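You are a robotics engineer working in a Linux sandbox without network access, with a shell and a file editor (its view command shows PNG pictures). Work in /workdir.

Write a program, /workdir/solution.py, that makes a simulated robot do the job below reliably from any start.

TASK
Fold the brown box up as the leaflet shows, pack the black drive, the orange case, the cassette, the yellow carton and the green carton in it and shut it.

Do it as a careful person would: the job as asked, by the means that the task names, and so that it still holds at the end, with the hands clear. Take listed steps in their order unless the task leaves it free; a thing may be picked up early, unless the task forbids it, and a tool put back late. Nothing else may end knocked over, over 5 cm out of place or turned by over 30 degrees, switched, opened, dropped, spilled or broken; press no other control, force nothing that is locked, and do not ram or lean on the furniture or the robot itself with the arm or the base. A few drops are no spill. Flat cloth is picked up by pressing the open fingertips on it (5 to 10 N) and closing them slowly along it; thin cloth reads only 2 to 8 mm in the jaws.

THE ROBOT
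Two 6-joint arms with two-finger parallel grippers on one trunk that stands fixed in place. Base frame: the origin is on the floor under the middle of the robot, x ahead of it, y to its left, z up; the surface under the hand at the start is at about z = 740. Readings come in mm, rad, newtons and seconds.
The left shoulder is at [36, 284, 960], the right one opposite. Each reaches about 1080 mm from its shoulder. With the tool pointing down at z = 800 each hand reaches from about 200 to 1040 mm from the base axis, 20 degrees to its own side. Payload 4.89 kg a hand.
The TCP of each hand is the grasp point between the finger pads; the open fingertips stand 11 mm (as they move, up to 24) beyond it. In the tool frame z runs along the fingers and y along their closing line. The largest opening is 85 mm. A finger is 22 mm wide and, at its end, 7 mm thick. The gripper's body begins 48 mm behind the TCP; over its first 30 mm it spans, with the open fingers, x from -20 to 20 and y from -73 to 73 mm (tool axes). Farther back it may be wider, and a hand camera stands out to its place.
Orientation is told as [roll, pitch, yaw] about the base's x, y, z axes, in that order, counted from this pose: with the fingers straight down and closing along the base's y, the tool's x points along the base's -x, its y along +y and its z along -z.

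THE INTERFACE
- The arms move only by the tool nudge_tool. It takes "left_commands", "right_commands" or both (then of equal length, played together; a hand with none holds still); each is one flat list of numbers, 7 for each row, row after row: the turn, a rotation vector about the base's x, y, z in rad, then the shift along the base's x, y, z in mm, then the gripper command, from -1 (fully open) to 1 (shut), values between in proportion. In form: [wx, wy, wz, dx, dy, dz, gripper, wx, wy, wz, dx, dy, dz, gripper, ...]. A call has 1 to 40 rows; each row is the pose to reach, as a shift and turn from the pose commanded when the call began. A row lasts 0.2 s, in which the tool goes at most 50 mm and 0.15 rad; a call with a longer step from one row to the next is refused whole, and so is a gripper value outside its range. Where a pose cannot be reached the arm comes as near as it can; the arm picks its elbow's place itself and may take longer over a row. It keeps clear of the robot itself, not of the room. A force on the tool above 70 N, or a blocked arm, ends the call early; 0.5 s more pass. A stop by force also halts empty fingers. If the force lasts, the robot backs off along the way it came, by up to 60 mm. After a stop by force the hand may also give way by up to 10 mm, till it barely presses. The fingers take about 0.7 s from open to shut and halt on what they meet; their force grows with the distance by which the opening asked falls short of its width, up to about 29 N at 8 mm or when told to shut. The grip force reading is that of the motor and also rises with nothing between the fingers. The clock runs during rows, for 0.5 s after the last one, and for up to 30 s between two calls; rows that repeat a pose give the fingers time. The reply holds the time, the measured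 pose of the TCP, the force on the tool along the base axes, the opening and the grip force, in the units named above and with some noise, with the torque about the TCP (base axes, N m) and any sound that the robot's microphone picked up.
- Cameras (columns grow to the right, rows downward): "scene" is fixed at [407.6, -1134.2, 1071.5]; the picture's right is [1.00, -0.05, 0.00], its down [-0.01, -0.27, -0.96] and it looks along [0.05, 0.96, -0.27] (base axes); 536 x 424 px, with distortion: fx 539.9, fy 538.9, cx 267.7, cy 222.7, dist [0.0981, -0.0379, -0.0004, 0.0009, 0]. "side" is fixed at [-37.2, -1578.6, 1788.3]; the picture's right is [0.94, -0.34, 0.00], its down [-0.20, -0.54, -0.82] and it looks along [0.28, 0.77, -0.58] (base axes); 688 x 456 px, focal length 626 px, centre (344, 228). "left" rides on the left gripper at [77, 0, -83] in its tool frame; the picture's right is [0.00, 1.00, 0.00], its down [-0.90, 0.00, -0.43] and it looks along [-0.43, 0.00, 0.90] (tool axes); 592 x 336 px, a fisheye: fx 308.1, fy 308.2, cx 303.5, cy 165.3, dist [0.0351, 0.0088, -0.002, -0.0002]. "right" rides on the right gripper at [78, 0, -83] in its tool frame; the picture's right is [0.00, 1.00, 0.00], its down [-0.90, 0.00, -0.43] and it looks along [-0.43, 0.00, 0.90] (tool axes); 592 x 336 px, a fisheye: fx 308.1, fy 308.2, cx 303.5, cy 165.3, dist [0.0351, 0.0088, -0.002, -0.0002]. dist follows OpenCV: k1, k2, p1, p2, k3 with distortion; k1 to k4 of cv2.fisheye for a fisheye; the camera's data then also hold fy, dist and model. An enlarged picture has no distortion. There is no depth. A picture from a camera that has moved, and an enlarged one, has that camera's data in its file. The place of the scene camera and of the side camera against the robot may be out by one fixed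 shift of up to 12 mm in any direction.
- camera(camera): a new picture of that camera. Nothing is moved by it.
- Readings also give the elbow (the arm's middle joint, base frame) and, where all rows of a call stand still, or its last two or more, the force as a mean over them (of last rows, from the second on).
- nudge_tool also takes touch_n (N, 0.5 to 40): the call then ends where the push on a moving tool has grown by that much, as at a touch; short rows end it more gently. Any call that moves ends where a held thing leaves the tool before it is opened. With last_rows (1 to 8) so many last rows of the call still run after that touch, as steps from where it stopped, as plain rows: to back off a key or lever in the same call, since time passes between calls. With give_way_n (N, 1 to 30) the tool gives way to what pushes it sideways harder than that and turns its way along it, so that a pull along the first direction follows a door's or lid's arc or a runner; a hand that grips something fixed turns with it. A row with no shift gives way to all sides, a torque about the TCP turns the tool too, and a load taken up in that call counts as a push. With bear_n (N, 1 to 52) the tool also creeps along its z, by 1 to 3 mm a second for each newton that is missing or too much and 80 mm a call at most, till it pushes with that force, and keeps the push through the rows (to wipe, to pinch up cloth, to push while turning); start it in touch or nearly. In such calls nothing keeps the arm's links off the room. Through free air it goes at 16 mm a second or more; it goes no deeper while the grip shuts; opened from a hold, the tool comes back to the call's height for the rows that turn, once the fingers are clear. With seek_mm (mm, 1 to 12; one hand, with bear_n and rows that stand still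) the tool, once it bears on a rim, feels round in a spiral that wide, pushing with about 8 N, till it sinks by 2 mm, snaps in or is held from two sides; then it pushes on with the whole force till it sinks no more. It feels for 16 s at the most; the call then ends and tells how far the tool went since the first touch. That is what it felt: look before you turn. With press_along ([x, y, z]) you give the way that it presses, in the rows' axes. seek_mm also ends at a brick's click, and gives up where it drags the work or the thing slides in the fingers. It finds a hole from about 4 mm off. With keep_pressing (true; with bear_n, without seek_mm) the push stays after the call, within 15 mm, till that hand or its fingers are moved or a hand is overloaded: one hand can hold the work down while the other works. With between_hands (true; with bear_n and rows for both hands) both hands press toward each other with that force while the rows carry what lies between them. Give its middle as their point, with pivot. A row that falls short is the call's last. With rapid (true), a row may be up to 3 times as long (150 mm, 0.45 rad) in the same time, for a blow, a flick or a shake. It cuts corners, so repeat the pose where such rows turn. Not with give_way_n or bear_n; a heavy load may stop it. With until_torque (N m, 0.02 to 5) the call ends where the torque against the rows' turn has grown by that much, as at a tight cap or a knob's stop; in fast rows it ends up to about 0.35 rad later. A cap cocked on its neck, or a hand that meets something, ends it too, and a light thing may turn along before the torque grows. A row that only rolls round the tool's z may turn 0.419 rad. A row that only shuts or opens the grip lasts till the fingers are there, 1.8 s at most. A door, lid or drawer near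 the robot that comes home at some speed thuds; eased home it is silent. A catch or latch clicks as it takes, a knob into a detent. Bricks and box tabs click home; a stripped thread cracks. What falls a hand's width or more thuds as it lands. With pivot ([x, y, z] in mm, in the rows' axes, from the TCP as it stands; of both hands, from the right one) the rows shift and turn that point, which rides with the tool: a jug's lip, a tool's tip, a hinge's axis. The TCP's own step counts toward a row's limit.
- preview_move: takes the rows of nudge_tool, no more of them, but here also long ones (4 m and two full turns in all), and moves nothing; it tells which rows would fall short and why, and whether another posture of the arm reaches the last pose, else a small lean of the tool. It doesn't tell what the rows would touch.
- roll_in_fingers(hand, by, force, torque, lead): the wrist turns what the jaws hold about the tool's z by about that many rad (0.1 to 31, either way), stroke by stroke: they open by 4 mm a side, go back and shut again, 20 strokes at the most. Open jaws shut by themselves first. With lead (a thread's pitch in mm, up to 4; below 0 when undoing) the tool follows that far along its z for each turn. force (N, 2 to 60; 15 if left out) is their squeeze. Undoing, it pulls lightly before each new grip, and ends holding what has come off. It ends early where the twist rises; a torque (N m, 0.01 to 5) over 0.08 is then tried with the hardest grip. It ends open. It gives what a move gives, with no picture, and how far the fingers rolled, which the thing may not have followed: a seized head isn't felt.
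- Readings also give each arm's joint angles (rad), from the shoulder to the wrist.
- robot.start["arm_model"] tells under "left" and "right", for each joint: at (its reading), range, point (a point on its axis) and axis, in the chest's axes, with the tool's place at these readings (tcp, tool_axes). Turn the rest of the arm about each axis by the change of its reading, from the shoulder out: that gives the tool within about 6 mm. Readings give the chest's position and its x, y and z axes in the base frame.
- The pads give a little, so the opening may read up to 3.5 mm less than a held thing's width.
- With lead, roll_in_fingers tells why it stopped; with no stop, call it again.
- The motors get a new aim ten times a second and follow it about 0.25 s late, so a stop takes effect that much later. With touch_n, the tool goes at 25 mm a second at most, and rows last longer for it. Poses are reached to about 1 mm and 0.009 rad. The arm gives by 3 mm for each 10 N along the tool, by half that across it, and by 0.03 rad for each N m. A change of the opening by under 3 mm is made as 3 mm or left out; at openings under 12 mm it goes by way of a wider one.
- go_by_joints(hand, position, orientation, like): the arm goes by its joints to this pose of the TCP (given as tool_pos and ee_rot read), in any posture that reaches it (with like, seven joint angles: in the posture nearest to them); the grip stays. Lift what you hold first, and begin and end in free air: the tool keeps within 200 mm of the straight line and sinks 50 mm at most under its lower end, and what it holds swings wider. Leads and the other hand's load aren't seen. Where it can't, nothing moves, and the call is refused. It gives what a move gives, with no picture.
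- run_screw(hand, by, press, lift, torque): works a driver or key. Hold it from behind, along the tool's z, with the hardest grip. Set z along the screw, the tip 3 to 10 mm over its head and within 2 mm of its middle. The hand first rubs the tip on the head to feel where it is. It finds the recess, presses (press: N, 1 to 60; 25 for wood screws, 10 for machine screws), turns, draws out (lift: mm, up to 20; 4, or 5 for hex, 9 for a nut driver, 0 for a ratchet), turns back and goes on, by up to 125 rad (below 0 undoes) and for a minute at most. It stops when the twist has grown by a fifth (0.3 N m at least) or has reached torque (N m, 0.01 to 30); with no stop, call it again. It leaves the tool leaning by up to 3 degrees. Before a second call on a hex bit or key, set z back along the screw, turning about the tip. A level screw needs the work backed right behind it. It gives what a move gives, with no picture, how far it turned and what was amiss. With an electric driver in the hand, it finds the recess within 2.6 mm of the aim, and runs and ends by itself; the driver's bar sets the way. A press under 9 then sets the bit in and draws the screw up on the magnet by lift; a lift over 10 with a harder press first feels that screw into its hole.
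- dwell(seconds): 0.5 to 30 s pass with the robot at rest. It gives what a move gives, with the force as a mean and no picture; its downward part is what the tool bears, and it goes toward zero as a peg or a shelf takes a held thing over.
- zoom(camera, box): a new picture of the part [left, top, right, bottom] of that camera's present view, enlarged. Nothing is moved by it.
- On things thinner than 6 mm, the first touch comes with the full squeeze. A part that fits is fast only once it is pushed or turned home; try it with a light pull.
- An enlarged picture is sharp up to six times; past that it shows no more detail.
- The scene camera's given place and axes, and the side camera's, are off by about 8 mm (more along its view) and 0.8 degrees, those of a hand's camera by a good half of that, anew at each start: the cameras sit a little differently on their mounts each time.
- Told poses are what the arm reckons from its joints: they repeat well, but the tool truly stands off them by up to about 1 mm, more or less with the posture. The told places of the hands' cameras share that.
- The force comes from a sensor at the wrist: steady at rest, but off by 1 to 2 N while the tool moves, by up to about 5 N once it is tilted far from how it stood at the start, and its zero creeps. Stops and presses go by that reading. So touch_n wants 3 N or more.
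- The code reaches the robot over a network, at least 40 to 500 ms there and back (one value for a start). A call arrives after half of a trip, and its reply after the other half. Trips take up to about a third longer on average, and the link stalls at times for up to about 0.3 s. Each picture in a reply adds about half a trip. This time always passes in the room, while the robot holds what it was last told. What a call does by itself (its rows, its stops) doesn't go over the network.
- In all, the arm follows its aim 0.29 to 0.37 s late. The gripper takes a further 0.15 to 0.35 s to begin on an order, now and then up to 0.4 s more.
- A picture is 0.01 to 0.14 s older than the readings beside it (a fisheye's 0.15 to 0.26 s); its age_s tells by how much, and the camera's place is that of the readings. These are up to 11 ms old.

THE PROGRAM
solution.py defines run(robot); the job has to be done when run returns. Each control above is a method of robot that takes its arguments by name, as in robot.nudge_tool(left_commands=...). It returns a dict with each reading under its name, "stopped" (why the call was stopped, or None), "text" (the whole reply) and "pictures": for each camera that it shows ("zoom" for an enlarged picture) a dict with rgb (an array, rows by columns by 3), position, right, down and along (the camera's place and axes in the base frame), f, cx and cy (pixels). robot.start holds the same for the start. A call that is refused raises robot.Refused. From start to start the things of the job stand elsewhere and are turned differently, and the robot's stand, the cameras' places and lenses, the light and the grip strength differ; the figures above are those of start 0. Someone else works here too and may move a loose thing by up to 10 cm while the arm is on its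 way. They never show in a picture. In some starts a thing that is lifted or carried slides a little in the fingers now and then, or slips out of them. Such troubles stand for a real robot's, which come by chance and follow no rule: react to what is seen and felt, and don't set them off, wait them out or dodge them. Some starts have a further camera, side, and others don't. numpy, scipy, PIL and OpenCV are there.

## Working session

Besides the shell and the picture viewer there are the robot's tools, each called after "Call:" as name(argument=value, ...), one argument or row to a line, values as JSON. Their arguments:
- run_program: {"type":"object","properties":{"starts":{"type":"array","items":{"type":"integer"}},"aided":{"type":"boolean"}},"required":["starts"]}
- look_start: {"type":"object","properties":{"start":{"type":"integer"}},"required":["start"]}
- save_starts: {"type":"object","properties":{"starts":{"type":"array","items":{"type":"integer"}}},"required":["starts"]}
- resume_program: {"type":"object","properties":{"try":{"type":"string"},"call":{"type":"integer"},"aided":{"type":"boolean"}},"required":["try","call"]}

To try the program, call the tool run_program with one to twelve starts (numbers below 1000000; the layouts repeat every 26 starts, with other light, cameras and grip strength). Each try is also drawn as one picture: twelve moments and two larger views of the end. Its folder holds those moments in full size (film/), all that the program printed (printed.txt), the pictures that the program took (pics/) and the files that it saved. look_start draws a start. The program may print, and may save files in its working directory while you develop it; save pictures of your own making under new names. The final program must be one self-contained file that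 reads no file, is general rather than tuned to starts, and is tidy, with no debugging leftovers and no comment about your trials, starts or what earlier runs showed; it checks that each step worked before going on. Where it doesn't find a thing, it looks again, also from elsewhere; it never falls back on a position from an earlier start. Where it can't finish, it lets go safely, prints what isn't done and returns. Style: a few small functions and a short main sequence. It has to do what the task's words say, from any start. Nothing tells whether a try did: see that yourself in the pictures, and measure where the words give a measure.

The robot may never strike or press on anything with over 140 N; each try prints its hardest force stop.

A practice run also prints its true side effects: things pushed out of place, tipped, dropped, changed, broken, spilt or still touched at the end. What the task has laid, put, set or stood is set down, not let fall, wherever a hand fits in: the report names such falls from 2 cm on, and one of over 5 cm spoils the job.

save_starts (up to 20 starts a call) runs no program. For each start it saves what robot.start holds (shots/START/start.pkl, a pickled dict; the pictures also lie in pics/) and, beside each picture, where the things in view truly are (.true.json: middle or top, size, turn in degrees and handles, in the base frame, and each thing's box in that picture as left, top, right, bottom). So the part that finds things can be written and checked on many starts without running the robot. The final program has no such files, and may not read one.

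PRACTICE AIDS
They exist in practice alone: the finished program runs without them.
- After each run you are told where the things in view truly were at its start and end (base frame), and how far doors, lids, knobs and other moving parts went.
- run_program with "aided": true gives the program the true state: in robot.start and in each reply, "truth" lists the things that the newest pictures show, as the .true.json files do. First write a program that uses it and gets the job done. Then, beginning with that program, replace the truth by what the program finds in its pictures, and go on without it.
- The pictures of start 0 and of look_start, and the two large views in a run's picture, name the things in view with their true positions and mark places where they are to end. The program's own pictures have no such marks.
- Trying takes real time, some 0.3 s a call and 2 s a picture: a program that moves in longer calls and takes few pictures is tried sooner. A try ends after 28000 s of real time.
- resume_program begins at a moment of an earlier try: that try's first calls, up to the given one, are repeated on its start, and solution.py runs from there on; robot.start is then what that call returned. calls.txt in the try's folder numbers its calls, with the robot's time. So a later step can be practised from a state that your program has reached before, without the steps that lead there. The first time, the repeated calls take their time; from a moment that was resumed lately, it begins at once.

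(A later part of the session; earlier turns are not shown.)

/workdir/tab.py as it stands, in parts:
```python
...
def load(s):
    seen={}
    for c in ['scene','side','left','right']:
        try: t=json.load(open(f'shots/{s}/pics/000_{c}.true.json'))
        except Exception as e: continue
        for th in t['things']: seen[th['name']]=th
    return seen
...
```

View /workdir/runs/003_start0/film.png

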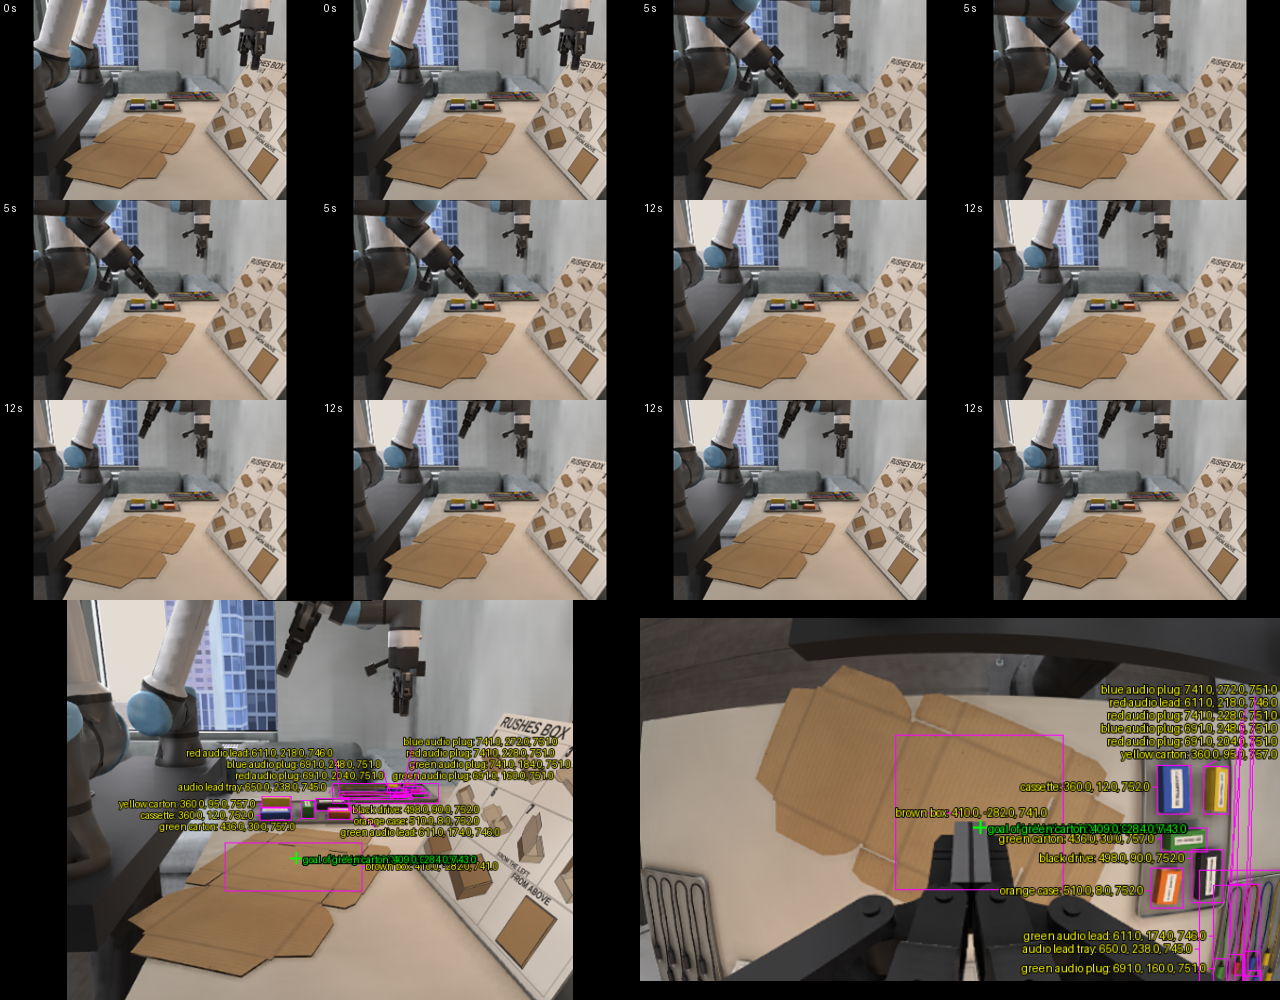

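```bash
cd /workdir/runs/003_start0/pics; python3 -c "
import cv2,numpy as np
a=cv2.imread('004_right.png'); cv2.imwrite('/workdir/pics/a.png',cv2.resize(a[::-1,::-1],None,fx=2,fy=2,interpolation=cv2.INTER_CUBIC))
a=cv2.imread('010_right.png'); cv2.imwrite('/workdir/pics/b.png',cv2.resize(a[::-1,::-1],None,fx=2,fy=2,interpolation=cv2.INTER_CUBIC))
"
```

```text
(no output)
```

View /workdir/pics/a.png

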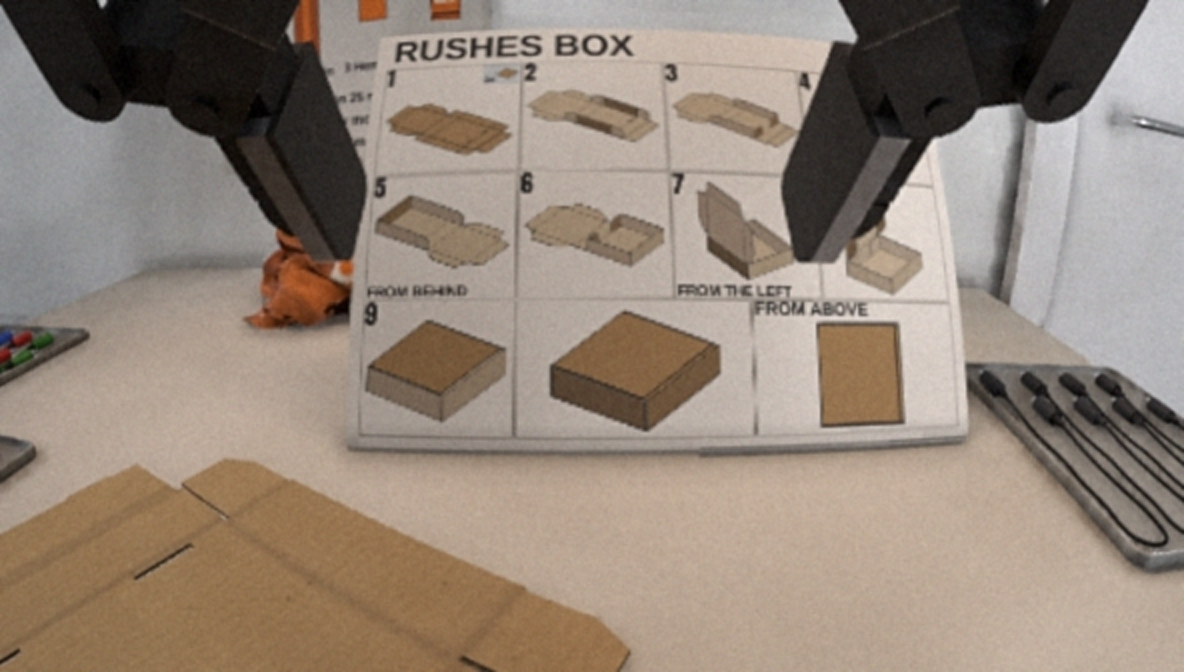

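View /workdir/pics/b.png

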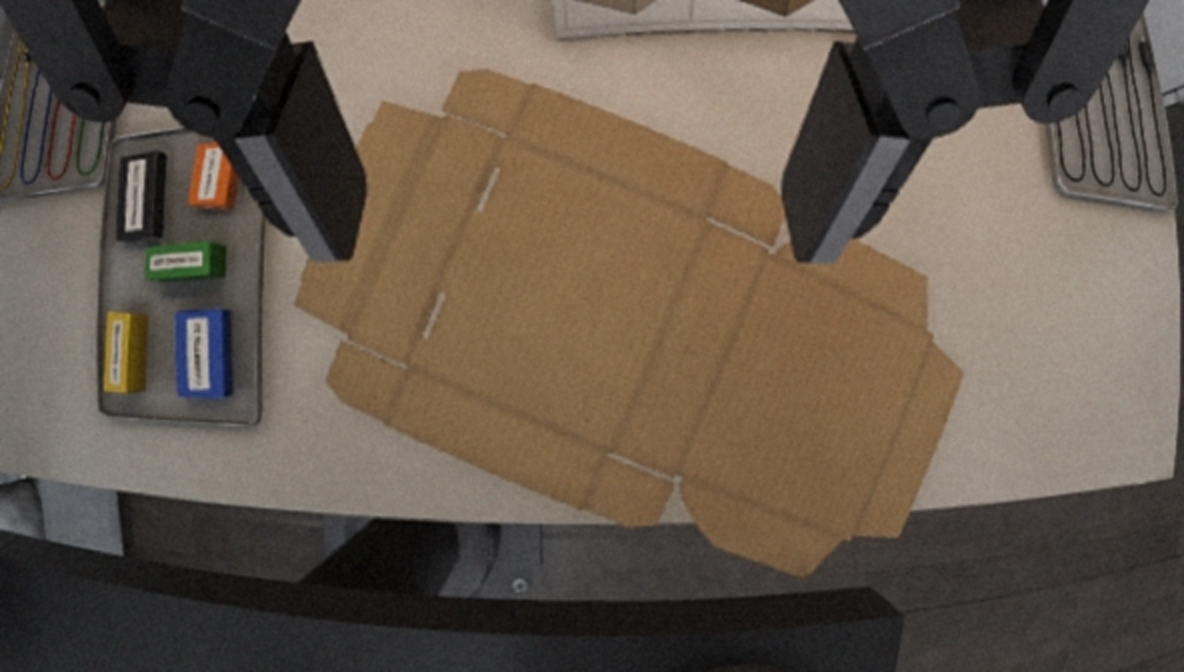

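```bash
cd /workdir; cat > solution.py <<'E'
import numpy as np
def run(robot):
    def go(h,p,o):
        r=robot.go_by_joints(hand=h,position=p,orientation=o); return r
    go('right',[450,-380,1100],[0,0,0])
    go('right',[470,-490,1040],[0,-0.65,0.1])
    r=robot.camera(camera='right')
    import cv2
    # leaflet cells
    for i,y in enumerate([-350,-450,-550,-650]):
        go('right',[570,y,1020],[0,-0.6,0.1])
        r=robot.camera(camera='right')
        r=robot.zoom(camera='right',box=[190,0,410,220])
    go('right',[450,-380,1100],[0,0,0])
    for p in ([400,-200,950],[350,-350,950],[300,-480,950],[450,-150,880]):
        go('right',p,[0,0.44,0])
        r=robot.camera(camera='right')
E
```

```text
(no output)
```

Call:
run_program(
  starts=[0],
)

```text
start 0: the program ran to its end; ended at 21 s after 24 calls; force stops 0; side effects: none; picture: runs/004_start0/film.png
truly, at the start (base frame, mm): brown box middle [410.0, -282.0, 741.0], turned 157.0 degrees; black drive middle [498.0, 90.0, 752.0], turned -87.0 degrees; brown box inside top [409.0, -284.0, 743.0], turned 157.0 degrees; orange case middle [510.0, 8.0, 752.0], turned -95.0 degrees; cassette middle [360.0, 12.0, 752.0], turned -88.0 degrees; yellow carton middle [360.0, 95.0, 757.0], turned -94.0 degrees; green carton middle [436.0, 30.0, 757.0], turned 2.0 degrees; box leaflet middle [735.0, -479.0, 873.0], turned -84.0 degrees; green audio plug middle [691.0, 160.0, 751.0], turned 90.0 degrees; red audio plug middle [691.0, 204.0, 751.0], turned 90.0 degrees; green audio plug middle [741.0, 184.0, 751.0], turned 90.0 degrees; blue audio plug middle [691.0, 248.0, 751.0], turned 90.0 degrees; red audio plug middle [741.0, 228.0, 751.0], turned 90.0 degrees; green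 audio lead middle [611.0, 174.0, 746.0]; audio lead tray middle [650.0, 238.0, 745.0], turned -90.0 degrees; red audio lead middle [611.0, 218.0, 746.0]
truly, at the end (base frame, mm): brown box middle [410.0, -282.0, 741.0], turned 157.0 degrees; black drive middle [498.0, 90.0, 752.0], turned -87.0 degrees; brown box inside top [409.0, -284.0, 743.0], turned 157.0 degrees; orange case middle [510.0, 8.0, 752.0], turned -95.0 degrees; cassette middle [360.0, 12.0, 752.0], turned -88.0 degrees; yellow carton middle [360.0, 95.0, 757.0], turned -94.0 degrees; green carton middle [436.0, 30.0, 757.0], turned 2.0 degrees; brown box wall top middle [464.0, -152.0, 741.0], turned to -0.0 degrees (shut 90.0, open 0.0); brown box front wall middle [453.0, -179.0, 741.0], turned to -0.0 degrees (shut 90.0, open 0.0); brown box inner wall middle [475.0, -126.0, 741.0], turned to 0.0 degrees (shut 90.0, open 0.0); brown box right front ear middle [340.0, -132.0, 741.0], turned to -0.0 degrees (shut 90.0, open 0.0); brown box left front ear middle [565.0, -225.0, 741.0], turned to -0.0 degrees (shut 90.0, open 0.0); brown box right side middle [297.0, -236.0, 741.0], turned to 0.0 degrees (shut 90.0, open 0.0); green audio plug middle [691.0, 160.0, 751.0], turned 90.0 degrees; red audio plug middle [691.0, 204.0, 751.0], turned 90.0 degrees; green audio plug middle [741.0, 184.0, 751.0], turned 90.0 degrees
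truly, parts that move: brown box front wall turns from 90 (shut) to 0 (open) degrees: -0 at the start, -0 to -0 on the way, -0 at the end; brown box wall top turns from 90 (shut) to 0 (open) degrees: -0 at the start, -0 to -0 on the way, -0 at the end; brown box right front ear turns from 90 (shut) to 0 (open) degrees: -0 at the start, -0 to -0 on the way, -0 at the end; brown box inner wall turns from 90 (shut) to 0 (open) degrees: 0 at the start, 0 to 0 on the way, 0 at the end; brown box right side turns from 90 (shut) to 0 (open) degrees: 0 at the start, 0 to 0 on the way, 0 at the end; brown box back wall turns from 90 (shut) to 0 (open) degrees: -0 at the start, -0 to -0 on the way, -0 at the end; brown box right back ear turns from 90 (shut) to 0 (open) degrees: 0 at the start, 0 to 0 on the way, 0 at the end; brown box lid turns from 90 (shut) to 0 (open) degrees: -0 at the start, -0 to -0 on the way, -0 at the end
```

```bash
cd /workdir/runs/004_start0/pics; ls *.png; python3 -c "
import cv2,numpy as np,glob
z=[cv2.imread(f)[::-1,::-1] for f in sorted(glob.glob('*zoom.png'))]
cv2.imwrite('/workdir/pics/a.png',np.vstack([np.hstack(z[:2]),np.hstack(z[2:])]))
z=[cv2.imread(f)[::-1,::-1] for f in sorted(glob.glob('*right.png'))]
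cv2.imwrite('/workdir/pics/b.png',np.vstack([np.hstack(z[-4:-2]),np.hstack(z[-2:])]))
"
```

```text
000_left.png
000_right.png
000_scene.png
000_side.png
003_right.png
006_right.png
007_zoom.png
009_right.png
010_zoom.png
012_right.png
013_zoom.png
016_right.png
017_zoom.png
020_right.png
023_right.png
025_right.png
027_right.png
```

View /workdir/pics/a.png

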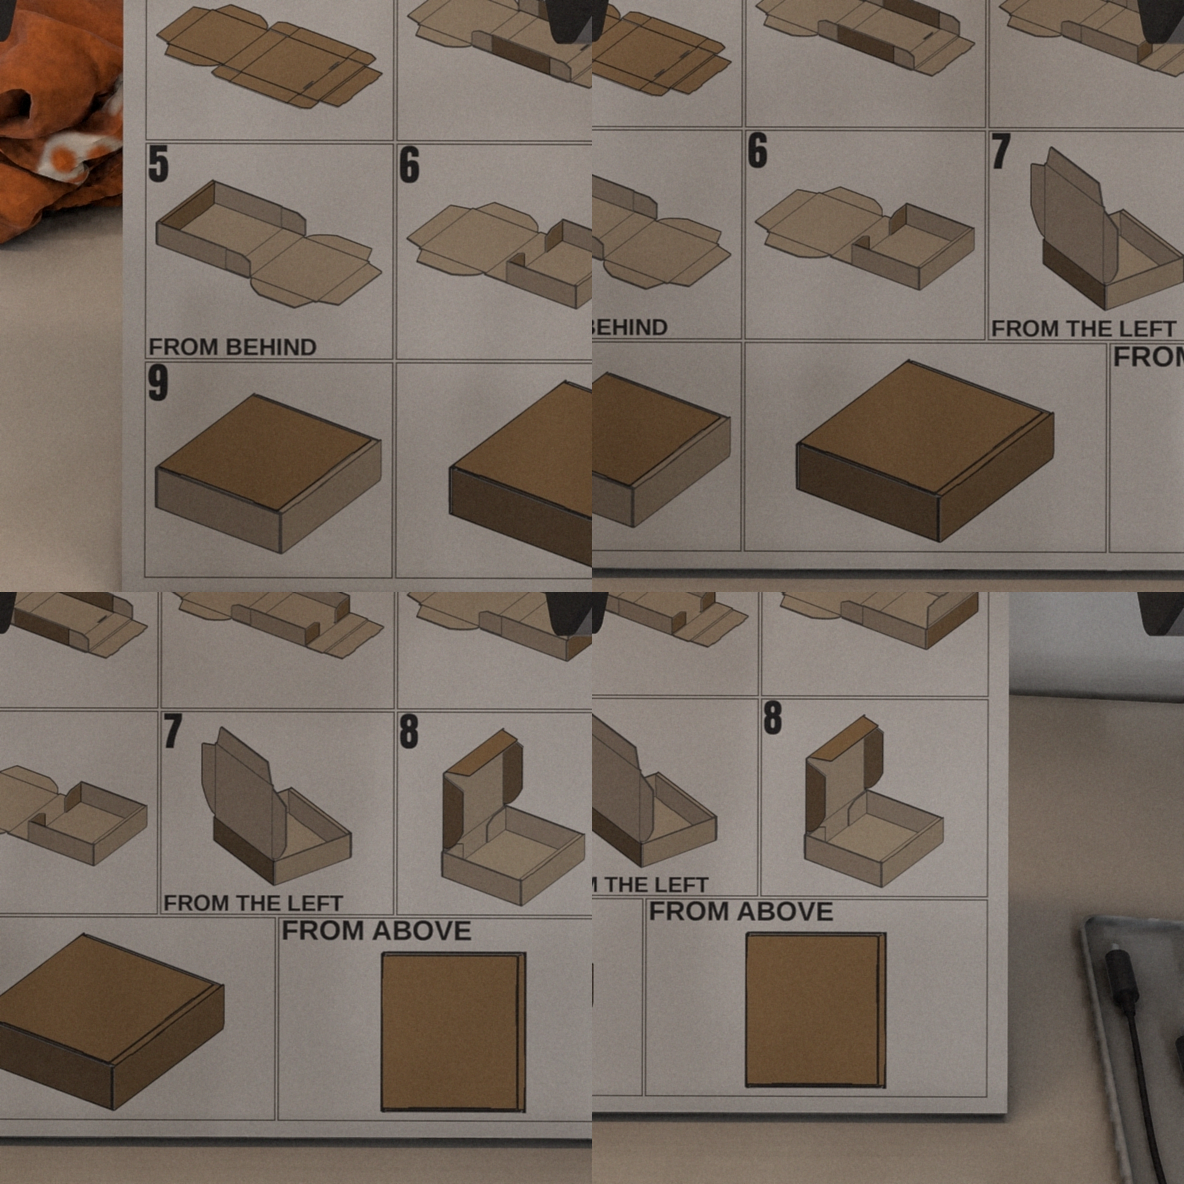

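```bash
cd /workdir; cat > lib.py <<'E'
import json, numpy as np, cv2
def loadpic(f):
    c=json.load(open(f[:-4]+'.json'))
    c={k:(np.array(v) if isinstance(v,list) else v) for k,v in c.items()}
    c['rgb']=cv2.imread(f)[:,:,::-1].copy(); return c
def project(c,P):
    P=np.asarray(P,float)-c['position']
    x,y,z=P@c['right'],P@c['down'],P@c['along']
    m=c.get('model')
    if m=='fisheye':
        r=np.hypot(x,y)+1e-9; t=np.arctan2(r,z); k=c['dist']; t2=t*t
        s=t*(1+t2*(k[0]+t2*(k[1]+t2*(k[2]+t2*k[3]))))/r
        u,v=x*s,y*s
    else:
        u,v=x/z,y/z
        if m=='radial':
            k1,k2,p1,p2,k3=c['dist']; r2=u*u+v*v; s=1+r2*(k1+r2*(k2+r2*k3))
            u,v=u*s+2*p1*u*v+p2*(r2+2*u*u),v*s+p1*(r2+2*v*v)+2*p2*u*v
    return np.stack([c['cx']+c['f']*u,c['cy']+c.get('fy',c['f'])*v],-1)
def rect(c,ctr,yaw,xr,yr,z,s):
    # image: columns = box y (from +y left to -y right), rows = box x (+x up)
    ys=np.arange(yr[1],yr[0],-1/s); xs=np.arange(xr[1],xr[0],-1/s)
    X,Y=np.meshgrid(xs,ys,indexing='ij'); a=np.radians(yaw)
    P=np.stack([ctr[0]+X*np.cos(a)-Y*np.sin(a),ctr[1]+X*np.sin(a)+Y*np.cos(a),X*0+z],-1)
    uv=project(c,P).astype(np.float32)
    return cv2.remap(c['rgb'],uv[...,0],uv[...,1],cv2.INTER_CUBIC)
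E
python3 -c "
from lib import *
import glob
ims=[]
for f in ['020','025']:
    c=loadpic(f'runs/004_start0/pics/{f}_right.png')
    im=rect(c,(410,-282),-23,(-170,170),(-370,220),743,2)
    for y in range(-360,220,20):
        cv2.line(im,((220-y)*2,0),((220-y)*2,8),(255,255,0)); cv2.putText(im,str(y),((220-y)*2-12,20),0,0.35,(255,255,0))
    for x in range(-160,170,20):
        cv2.line(im,(0,(170-x)*2),(8,(170-x)*2),(255,255,0)); cv2.putText(im,str(x),(10,(170-x)*2+4),0,0.35,(255,255,0))
    ims.append(im)
cv2.imwrite('pics/a.png',np.vstack(ims)[:,:,::-1])
"
```

```text
(no output)
```

View /workdir/pics/a.png

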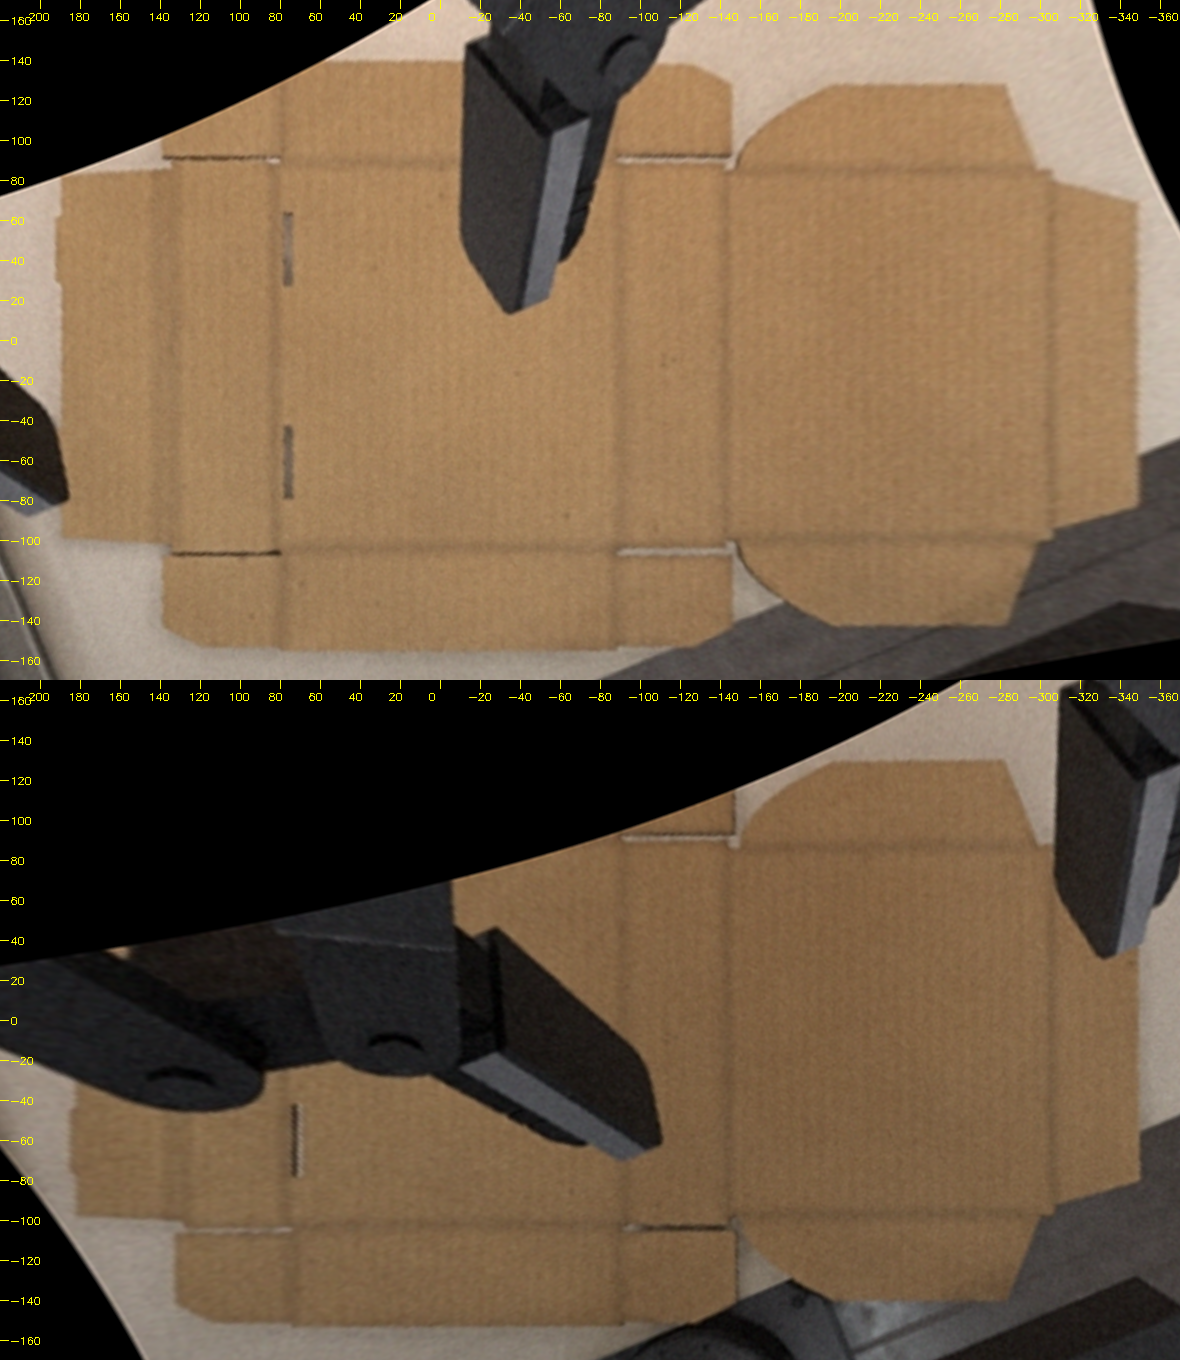

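```bash
cd /workdir; mkdir -p dev; cat > dev/motion.py <<'E'
import numpy as np
import cv2
from scipy.spatial.transform import Rotation as Rot

DOWN = np.diag([-1.0, 1.0, -1.0])
X, Y, Z = np.eye(3)
HANDS = ('left', 'right')


def vec(*v):
    return np.array(v, float)


def unit(v):
    return np.asarray(v, float) / np.linalg.norm(v)


def turn(axis, deg):
    return Rot.from_rotvec(unit(axis) * np.radians(deg)).as_matrix()


def axes(along, cam):
    """Tool axes: fingers along `along`, the camera on the side `cam`."""
    z = unit(along)
    x = unit(cam - z * np.dot(cam, z))
    return np.column_stack([x, np.cross(z, x), z])


def tip_len(gap):
    return np.sqrt(57.5 ** 2 - (gap / 2 - 5.5) ** 2) - 33.0


class Pose:
    def __init__(self, p, R, gap):
        self.p, self.R, self.gap = np.array(p, float), R, gap

    def shifted(self, d, gap=None):
        return Pose(self.p + d, self.R, self.gap if gap is None else gap)

    def towards(self, other, s):
        w = Rot.from_matrix(other.R @ self.R.T).as_rotvec()
        return Pose(self.p + s * (other.p - self.p), Rot.from_rotvec(s * w).as_matrix() @ self.R,
                    self.gap + s * (other.gap - self.gap))

    def distance(self, other):
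        return np.linalg.norm(other.p - self.p), Rot.from_matrix(other.R @ self.R.T).magnitude()


class Rig:
    def __init__(self, robot):
        self.robot, self.now = robot, dict(robot.start)
        self.aim = {h: self.measured(h) for h in HANDS}

    def measured(self, h):
        R = Rot.from_euler('xyz', self.now[h + '_ee_rot']).as_matrix() @ DOWN
        return Pose(self.now[h + '_tool_pos'], R, min(85.0, self.now[h + '_finger_gap']))

    def force(self, h):
        return np.array(self.now.get(h + '_mean force', self.now[h + '_contact_force']))

    def note(self, reply):
        self.now = reply
        return reply

    def rows(self, h, path, speed):
        out, last = [], self.aim[h]
        for goal in path:
            d, a = last.distance(goal)
            n = int(np.ceil(max(d / (0.2 * speed), a / min(0.145, speed * 0.0015), 1e-3)))
            out += [last.towards(goal, (i + 1) / n) for i in range(n)]
            last = goal
        return out

    def move(self, speed=200, rest=0, **kw):
        rows = {h: self.rows(h, kw.pop(h), speed) for h in HANDS if h in kw}
        n = max(len(r) for r in rows.values()) + rest
        rows = {h: r + r[-1:] * (n - len(r)) for h, r in rows.items()}
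        for i in range(0, n, 40):
            args = {}
            for h, r in rows.items():
                a = self.aim[h]
                args[h + '_commands'] = [float(v) for q in r[i:i + 40] for v in (
                    *Rot.from_matrix(q.R @ a.R.T).as_rotvec(), *(q.p - a.p), np.clip(1 - q.gap / 42.5, -1, 1))]
            reply = self.note(self.robot.nudge_tool(**args, **kw))
            for h, r in rows.items():
                self.aim[h] = r[i:i + 40][-1]
                if reply['stopped'] or 'bear_n' in kw:
                    self.aim[h] = self.measured(h).shifted(0, self.aim[h].gap)
            if reply['stopped']:
                break
        return reply

    def jump(self, h, pose, **kw):
        rpy = Rot.from_matrix(pose.R @ DOWN).as_euler('xyz')
        self.note(self.robot.go_by_joints(hand=h, position=pose.p.tolist(), orientation=rpy.tolist(), **kw))
        self.aim[h] = pose.shifted(0, self.aim[h].gap)


class Frame:
    def __init__(self, x, y, yaw, z=740.0):
        self.o, self.yaw, self.R = vec(x, y, z), yaw, turn(Z, yaw)

    def world(self, p):
        return np.asarray(p, float) @ self.R.T + self.o

    def local(self, p):
        return (np.asarray(p, float) - self.o) @ self.R

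    def pose(self, p, R, gap=0.0, at=(0, 0, 0)):
        """The pose that puts the point `at` (tool axes, from the middle of the fingertips) at p."""
        return Pose(self.world(p - R @ (vec(*at) + Z * tip_len(gap))), self.R @ R, gap)
E
cat > dev/dbg.py <<'E'

def truth_box(reply):
    for t in reply['truth']:
        if t['name'] == 'brown box':
            return Frame(t['centre'][0], t['centre'][1], (t['yaw'] % 360) - 180)

def angles(reply):
    short = lambda n: ''.join(w[0] for w in n[10:].split()) if n[10:] not in ('lid', 'lid flap') else n[10:].replace('lid f', 'f')
    s = ' '.join(f"{short(t['name'])}={t['now']:.0f}" for t in reply.get('truth', []) if 'now' in t)
    for t in reply.get('truth', []):
        if t['name'] == 'brown box':
            s += f" | box {t['centre']} {t['yaw']} tilt {t['tilt']}"
    return s

def say(rig, B, tag, hands=HANDS):
    s = f"{tag} t={rig.now['t']:.1f}"
    for h in hands:
        m = rig.measured(h)
        tip = B.local(m.p + m.R[:, 2] * tip_len(m.gap))
        s += f" {h[0].upper()} tip{np.round(tip, 1).tolist()} F{np.round(rig.force(h) @ B.R, 1).tolist()} g{m.gap:.1f}"
    if rig.now['stopped']:
        s += ' STOP ' + str(rig.now['stopped'])[:90]
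    for k in rig.now:
        if 'sound' in k or 'heard' in k or 'mic' in k:
            s += f' {k}={rig.now[k]}'
    print(s)

def proj(c, P):
    P = np.asarray(P, float) - c['position']
    return vec(c['cx'] + c['f'] * (P @ c['right']) / (P @ c['along']), c['cy'] + c['f'] * (P @ c['down']) / (P @ c['along']))

def snap(rig, B, tag, cam='scene', at=(0, 0, 40), half=170):
    c = rig.robot.start['pictures'].get(cam) if 'pictures' in rig.robot.start and cam in rig.robot.start['pictures'] else None
    if c is None:
        CAMS.setdefault(cam, None)
        if CAMS[cam] is None:
            CAMS[cam] = rig.robot.camera(camera=cam)['pictures'][cam]
        c = CAMS[cam]
    P = B.world(at)
    u, v = proj(c, P)
    r = half * c['f'] / np.linalg.norm(P - c['position'])
    H, W = c['rgb'].shape[:2]
    rep = rig.robot.zoom(camera=cam, box=[int(max(0, u - r)), int(max(0, v - r * .75)), int(min(W, u + r)), int(min(H, v + r * .75))])
    im = rep['pictures']['zoom']['rgb'][:, :, ::-1].copy()
    cv2.putText(im, tag, (5, 22), 0, 0.7, (0, 255, 255), 2)
    SN[0] += 1
    cv2.imwrite(f'snap{SN[0]:02d}.png', im)
    print('  snap', tag, angles(rep))
CAMS = {}
SN = [0]
E
cat > mk.sh <<'E'
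#!/bin/bash
cd /workdir; cat dev/motion.py dev/dbg.py "$@" > solution.py; python3 -c "import ast;ast.parse(open('solution.py').read())"
E
chmod +x mk.sh
cat > mont.py <<'E'
import sys,glob,cv2,numpy as np,os
d=sorted(glob.glob('/workdir/runs/*'))[-1] if len(sys.argv)<2 or sys.argv[1]=='-' else glob.glob(f'/workdir/runs/{sys.argv[1]}*')[0]
cols=int(sys.argv[2]) if len(sys.argv)>2 else 3
fs=sorted(glob.glob(d+'/snap*.png'))
if len(sys.argv)>3: fs=[fs[int(i)] for i in sys.argv[3].split(',')]
w=min(640,1280//cols); h=w*3//4
ims=[cv2.resize(cv2.imread(f),(w,h),interpolation=cv2.INTER_AREA) for f in fs]
while len(ims)%cols: ims.append(np.zeros((h,w,3),np.uint8))
cv2.imwrite('/workdir/pics/m.png',np.vstack([np.hstack(ims[i:i+cols]) for i in range(0,len(ims),cols)]))
print(d,len(fs))
E
cat > dev/e1.py <<'E'
def run(robot):
    rig = Rig(robot); B = truth_box(robot.start); W = Frame(0,0,0)
    # gripper pictures
    rig.move(right=[rig.aim['right'].shifted(Z*60), W.pose(vec(420,-400,150), axes(-Z,-Y), 85)])
    snap(rig, W, 'open', at=(420,-400,230), half=130)
    rig.move(right=[W.pose(vec(420,-400,150), axes(-Z,-Y), 0)], rest=3)
    snap(rig, W, 'shut', at=(420,-400,230), half=130)
    rig.move(right=[W.pose(vec(420,-400,150), axes(-Z,-X), 0)], rest=3)
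    snap(rig, W, 'shut side', at=(420,-400,230), half=170)
    # hold
    RL = axes(turn(X,-35) @ -Z, Y)
    rig.move(left=[B.pose(vec(0,40,200), RL), B.pose(vec(0,40,25), RL)])
    say(rig,B,'above')
    r = rig.move(left=[B.pose(vec(0,40,-5), RL)], touch_n=6); say(rig,B,'touch'); print(r['text'])
    r = rig.move(left=[rig.aim['left'].shifted(-Z*2)], rest=2); say(rig,B,'press')
    RR = axes(-Z, -X)
    rig.move(right=[B.pose(vec(-155,-20,100), RR, at=(-11,0,0)), B.pose(vec(-155,-20,12), RR, at=(-11,0,0))]); say(rig,B,'above')
    rig.move(right=[B.pose(vec(-155,-20,-5), RR, at=(-11,0,0))], touch_n=4); say(rig,B,'touch')
    m = rig.measured('right'); z0 = B.local(m.p)[2] - tip_len(0)
    z0 += 0.3*abs(rig.force('right')[2])
    rig.move(right=[B.pose(vec(-155,-20,z0+0.6), RR, at=(-11,0,0))], rest=2); say(rig,B,'up')
    for x in (-150,-148,-147,-146,-145,-144):
        rig.move(right=[B.pose(vec(x,-20,z0+0.6), RR, at=(-11,0,0))], rest=2); say(rig,B,f'x{x}')
        if rig.force('right')@B.R[:,0] < -3: break
    r0 = -x-96.5
    for a in (5,10,20,30,40):
        p = vec(-96.5-r0*np.cos(np.radians(a)),-20,z0+0.6+r0*np.sin(np.radians(a)))
        rig.move(right=[B.pose(p, RR, at=(-11,0,0))], rest=2, speed=40); say(rig,B,f'a{a}')
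        if a in (10,20,40): snap(rig,B,f'a{a}',at=(-100,0,30),half=120)
    print(angles(robot.camera(camera='right')))
E
./mk.sh dev/e1.py
```

```text
(no output)
```

Call:
run_program(
  starts=[7],
  aided=true,
)

```text
start 7: the program ran to its end; ended at 45 s after 27 calls; force stops 1, the hardest at 70 N; side effects: rushes box is still touched; picture: runs/005_start7/film.png
truly, at the start (base frame, mm): brown box middle [567.0, -146.0, 741.0], turned 175.0 degrees; black drive middle [492.0, 161.0, 752.0], turned 169.0 degrees; brown box inside top [567.0, -147.0, 743.0], turned 175.0 degrees; orange case middle [409.0, 170.0, 752.0], turned 161.0 degrees; cassette middle [451.0, 314.0, 752.0], turned 168.0 degrees; yellow carton middle [531.0, 294.0, 757.0], turned 162.0 degrees; green carton middle [449.0, 236.0, 757.0], turned -102.0 degrees; brown box left side middle [689.0, -156.0, 741.0], turned to 0.0 degrees (shut 90.0, open 0.0); brown box left front ear middle [699.0, -44.0, 741.0], turned to -0.0 degrees (shut 90.0, open 0.0); brown box front wall middle [577.0, -34.0, 741.0], turned to -0.0 degrees (shut 90.0, open 0.0); brown box wall top middle [580.0, -5.0, 741.0], turned to -0.0 degrees (shut 90.0, open 0.0); brown box inner wall middle [582.0, 23.0, 741.0], turned to -0.0 degrees (shut 90.0, open 0.0); rushes tray middle [470.0, 237.0, 745.0], turned 166.0 degrees; brown box left back ear middle [679.0, -268.0, 741.0], turned to 0.0 degrees (shut 90.0, open 0.0); brown box back wall middle [558.0, -257.0, 741.0], turned to -0.0 degrees (shut 90.0, open 0.0); brown box right side middle [446.0, -135.0, 741.0], turned to 0.0 degrees (shut 90.0, open 0.0)
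truly, at the end (base frame, mm): brown box middle [572.0, -146.0, 741.0], turned 175.0 degrees; black drive middle [492.0, 161.0, 752.0], turned 169.0 degrees; brown box inside top [571.0, -148.0, 743.0], turned 175.0 degrees; orange case middle [409.0, 170.0, 752.0], turned 161.0 degrees; cassette middle [451.0, 314.0, 752.0], turned 168.0 degrees; yellow carton middle [531.0, 294.0, 757.0], turned 162.0 degrees; green carton middle [449.0, 236.0, 757.0], turned -102.0 degrees; brown box right side middle [450.0, -135.0, 742.0], turned to 0.1 degrees (shut 90.0, open 0.0); brown box front wall middle [582.0, -35.0, 742.0], turned to 0.0 degrees (shut 90.0, open 0.0); brown box wall top middle [584.0, -6.0, 742.0], turned to -0.0 degrees (shut 90.0, open 0.0); brown box right back ear middle [440.0, -247.0, 742.0], turned to 0.0 degrees (shut 90.0, open 0.0); brown box inner wall middle [587.0, 22.0, 742.0], turned to -0.0 degrees (shut 90.0, open 0.0); brown box right front ear middle [460.0, -23.0, 742.0], turned to 0.0 degrees (shut 90.0, open 0.0); brown box left side middle [693.0, -157.0, 742.0], turned to 0.0 degrees (shut 90.0, open 0.0); brown box left front ear middle [703.0, -45.0, 742.0], turned to 0.0 degrees (shut 90.0, open 0.0); brown box back wall middle [561.0, -258.0, 741.0], turned to 0.0 degrees (shut 90.0, open 0.0)
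truly, parts that move: brown box left side turns from 90 (shut) to 0 (open) degrees: 0 at the start, 0 to 0 on the way, 0 at the end; brown box left front ear turns from 90 (shut) to 0 (open) degrees: -0 at the start, -0 to -0 on the way, 0 at the end; brown box front wall turns from 90 (shut) to 0 (open) degrees: -0 at the start, -0 to -0 on the way, 0 at the end; brown box wall top turns from 90 (shut) to 0 (open) degrees: -0 at the start, -0 to -0 on the way, -0 at the end; brown box inner wall turns from 90 (shut) to 0 (open) degrees: -0 at the start, -0 to -0 on the way, -0 at the end; brown box left back ear turns from 90 (shut) to 0 (open) degrees: 0 at the start, 0 to 0 on the way, 0 at the end; brown box back wall turns from 90 (shut) to 0 (open) degrees: -0 at the start, -0 to -0 on the way, 0 at the end; brown box right side turns from 90 (shut) to 0 (open) degrees: 0 at the start, 0 to 0.1 on the way, 0.1 at the end
0.326]
right_elbow: [-24.1, -384.1, 1374.9]
left joints allow a turn about the tool's z of: [1.745, -4.189]
chest position: [-0.0, -0.1, 960.0]
chest axes: [[1.0, 0.0, 0.0], [0.0, 1.0, 0.0], [0.0, 0.0, 1.0]]
stopped in row 1 (left hand): the force on the tool changed by as much as was asked; the commanded pose now lies on the row's line, as far along as the tool got
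press t=18.9 L tip[0.1, 40.0, 9.0] F[0.2, -0.3, 2.4] g0.0 R tip[-124.6, -265.7, 150.3] F[-0.4, -0.2, -0.2] g0.0
above t=21.8 L tip[0.3, 39.9, 9.0] F[-0.5, -0.5, 3.3] g0.0 R tip[-166.4, -20.5, 12.0] F[-0.0, 0.1, 0.1] g0.0
touch t=23.6 L tip[0.2, 40.1, 9.2] F[0.3, 0.1, -0.9] g0.0 R tip[-166.5, -20.2, -0.9] F[0.1, 0.0, 0.5] g0.0 STOP stopped in row 1 (right hand): the force on the tool passed its limit at 70 N (the reading
up t=25.2 L tip[0.4, 39.9, 9.2] F[0.7, -0.2, -1.6] g0.0 R tip[-165.5, -19.8, -0.7] F[-0.3, 0.1, -0.1] g0.0
x-150 t=26.7 L tip[0.4, 39.9, 9.2] F[0.7, -0.3, -1.5] g0.0 R tip[-161.1, -19.6, -0.7] F[-0.3, -0.2, 0.2] g0.0
x-148 t=28.4 L tip[0.4, 39.9, 9.2] F[0.7, -0.4, -1.6] g0.0 R tip[-158.9, -20.1, -0.8] F[-0.7, -0.1, -0.0] g0.0
x-147 t=29.9 L tip[0.4, 39.9, 9.2] F[0.7, -0.4, -1.5] g0.0 R tip[-158.1, -20.1, -0.5] F[-0.6, -0.1, 0.1] g0.0
x-146 t=31.4 L tip[0.4, 39.9, 9.2] F[0.9, -0.4, -1.4] g0.0 R tip[-157.3, -20.4, -0.5] F[-1.0, 0.1, 0.3] g0.0
x-145 t=32.9 L tip[0.4, 39.9, 9.2] F[0.6, -0.2, -1.4] g0.0 R tip[-155.9, -19.5, -0.6] F[-0.4, 0.1, -0.0] g0.0
x-144 t=34.5 L tip[0.4, 39.9, 9.2] F[0.8, -0.4, -1.5] g0.0 R tip[-155.1, -19.6, -0.6] F[-0.7, 0.0, 0.1] g0.0
a5 t=36.0 L tip[0.4, 39.9, 9.2] F[0.5, -0.4, -1.5] g0.0 R tip[-154.0, -19.8, 3.7] F[-0.5, -0.0, -0.5] g0.0
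a10 t=37.5 L tip[0.4, 39.9, 9.2] F[0.6, -0.6, -1.5] g0.0 R tip[-153.8, -19.9, 7.6] F[-0.2, -0.1, -0.5] g0.0
  snap a10 rs=0 fw=0 wt=-0 rbe=0 iw=-0 rfe=0 ls=0 lfe=0 bw=0 | box [572.0, -146.0, 741.0] 175.0 tilt 0
a20 t=39.7 L tip[0.4, 39.9, 9.2] F[0.6, -0.6, -1.5] g0.0 R tip[-152.1, -20.0, 15.8] F[-0.3, 0.1, -0.3] g0.0
  snap a20 rs=0 fw=0 wt=-0 rbe=0 iw=-0 rfe=0 ls=0 lfe=0 bw=0 | box [572.0, -146.0, 741.0] 175.0 tilt 0
a30 t=41.9 L tip[0.4, 39.9, 9.2] F[0.7, -0.6, -1.5] g0.0 R tip[-148.0, -19.7, 23.2] F[-0.1, 0.2, -0.0] g0.0
a40 t=43.7 L tip[0.4, 39.9, 9.2] F[0.6, -0.7, -1.5] g0.0 R tip[-144.0, -19.6, 30.2] F[-0.0, -0.2, -0.4] g0.0
  snap a40 rs=0 fw=0 wt=-0 rbe=0 iw=-0 rfe=0 ls=0 lfe=0 bw=0 | box [572.0, -146.0, 741.0] 175.0 tilt 0
rs=0 fw=0 wt=-0 rbe=0 iw=-0 rfe=0 ls=0 lfe=0 bw=0 | box [572.0, -146.0, 741.0] 175.0 tilt 0
```

```bash
cd /workdir; python3 mont.py; cat $(ls -d runs/* | tail -1)/printed.txt | grep -v -E '^(left|right|chest)'
```

```text
/workdir/runs/005_start7 6
  snap open rlw=0 lid=0 flap=0 rbe=0 bw=-0 llw=0 rs=0 lbe=0 | box [567.0, -146.0, 741.0] 175.0 tilt 0
  snap shut rlw=0 lid=0 flap=0 rbe=0 bw=-0 llw=0 rs=0 lbe=0 | box [567.0, -146.0, 741.0] 175.0 tilt 0
  snap shut side rlw=0 lid=0 flap=0 rbe=0 bw=-0 llw=0 rs=0 lbe=0 | box [567.0, -146.0, 741.0] 175.0 tilt 0
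above t=15.5 L tip[-0.1, 40.0, 24.9] F[0.8, -0.2, -1.8] g0.0 R tip[-124.5, -265.8, 150.2] F[-0.5, -0.2, 0.0] g0.0
touch t=17.4 L tip[0.3, 39.9, 9.1] F[1.3, -0.3, -1.3] g0.0 R tip[-124.5, -265.8, 150.3] F[-0.5, -0.1, -0.3] g0.0 STOP stopped in row 1 (left hand): the force on the tool changed by as much as was asked; the c
t: 17.4
stopped in row 1 (left hand): the force on the tool changed by as much as was asked; the commanded pose now lies on the row's line, as far along as the tool got
press t=18.9 L tip[0.1, 40.0, 9.0] F[0.2, -0.3, 2.4] g0.0 R tip[-124.6, -265.7, 150.3] F[-0.4, -0.2, -0.2] g0.0
above t=21.8 L tip[0.3, 39.9, 9.0] F[-0.5, -0.5, 3.3] g0.0 R tip[-166.4, -20.5, 12.0] F[-0.0, 0.1, 0.1] g0.0
touch t=23.6 L tip[0.2, 40.1, 9.2] F[0.3, 0.1, -0.9] g0.0 R tip[-166.5, -20.2, -0.9] F[0.1, 0.0, 0.5] g0.0 STOP stopped in row 1 (right hand): the force on the tool passed its limit at 70 N (the reading
up t=25.2 L tip[0.4, 39.9, 9.2] F[0.7, -0.2, -1.6] g0.0 R tip[-165.5, -19.8, -0.7] F[-0.3, 0.1, -0.1] g0.0
x-150 t=26.7 L tip[0.4, 39.9, 9.2] F[0.7, -0.3, -1.5] g0.0 R tip[-161.1, -19.6, -0.7] F[-0.3, -0.2, 0.2] g0.0
x-148 t=28.4 L tip[0.4, 39.9, 9.2] F[0.7, -0.4, -1.6] g0.0 R tip[-158.9, -20.1, -0.8] F[-0.7, -0.1, -0.0] g0.0
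x-147 t=29.9 L tip[0.4, 39.9, 9.2] F[0.7, -0.4, -1.5] g0.0 R tip[-158.1, -20.1, -0.5] F[-0.6, -0.1, 0.1] g0.0
x-146 t=31.4 L tip[0.4, 39.9, 9.2] F[0.9, -0.4, -1.4] g0.0 R tip[-157.3, -20.4, -0.5] F[-1.0, 0.1, 0.3] g0.0
x-145 t=32.9 L tip[0.4, 39.9, 9.2] F[0.6, -0.2, -1.4] g0.0 R tip[-155.9, -19.5, -0.6] F[-0.4, 0.1, -0.0] g0.0
x-144 t=34.5 L tip[0.4, 39.9, 9.2] F[0.8, -0.4, -1.5] g0.0 R tip[-155.1, -19.6, -0.6] F[-0.7, 0.0, 0.1] g0.0
a5 t=36.0 L tip[0.4, 39.9, 9.2] F[0.5, -0.4, -1.5] g0.0 R tip[-154.0, -19.8, 3.7] F[-0.5, -0.0, -0.5] g0.0
a10 t=37.5 L tip[0.4, 39.9, 9.2] F[0.6, -0.6, -1.5] g0.0 R tip[-153.8, -19.9, 7.6] F[-0.2, -0.1, -0.5] g0.0
  snap a10 rs=0 fw=0 wt=-0 rbe=0 iw=-0 rfe=0 ls=0 lfe=0 bw=0 | box [572.0, -146.0, 741.0] 175.0 tilt 0
a20 t=39.7 L tip[0.4, 39.9, 9.2] F[0.6, -0.6, -1.5] g0.0 R tip[-152.1, -20.0, 15.8] F[-0.3, 0.1, -0.3] g0.0
  snap a20 rs=0 fw=0 wt=-0 rbe=0 iw=-0 rfe=0 ls=0 lfe=0 bw=0 | box [572.0, -146.0, 741.0] 175.0 tilt 0
a30 t=41.9 L tip[0.4, 39.9, 9.2] F[0.7, -0.6, -1.5] g0.0 R tip[-148.0, -19.7, 23.2] F[-0.1, 0.2, -0.0] g0.0
a40 t=43.7 L tip[0.4, 39.9, 9.2] F[0.6, -0.7, -1.5] g0.0 R tip[-144.0, -19.6, 30.2] F[-0.0, -0.2, -0.4] g0.0
  snap a40 rs=0 fw=0 wt=-0 rbe=0 iw=-0 rfe=0 ls=0 lfe=0 bw=0 | box [572.0, -146.0, 741.0] 175.0 tilt 0
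rs=0 fw=0 wt=-0 rbe=0 iw=-0 rfe=0 ls=0 lfe=0 bw=0 | box [572.0, -146.0, 741.0] 175.0 tilt 0
```

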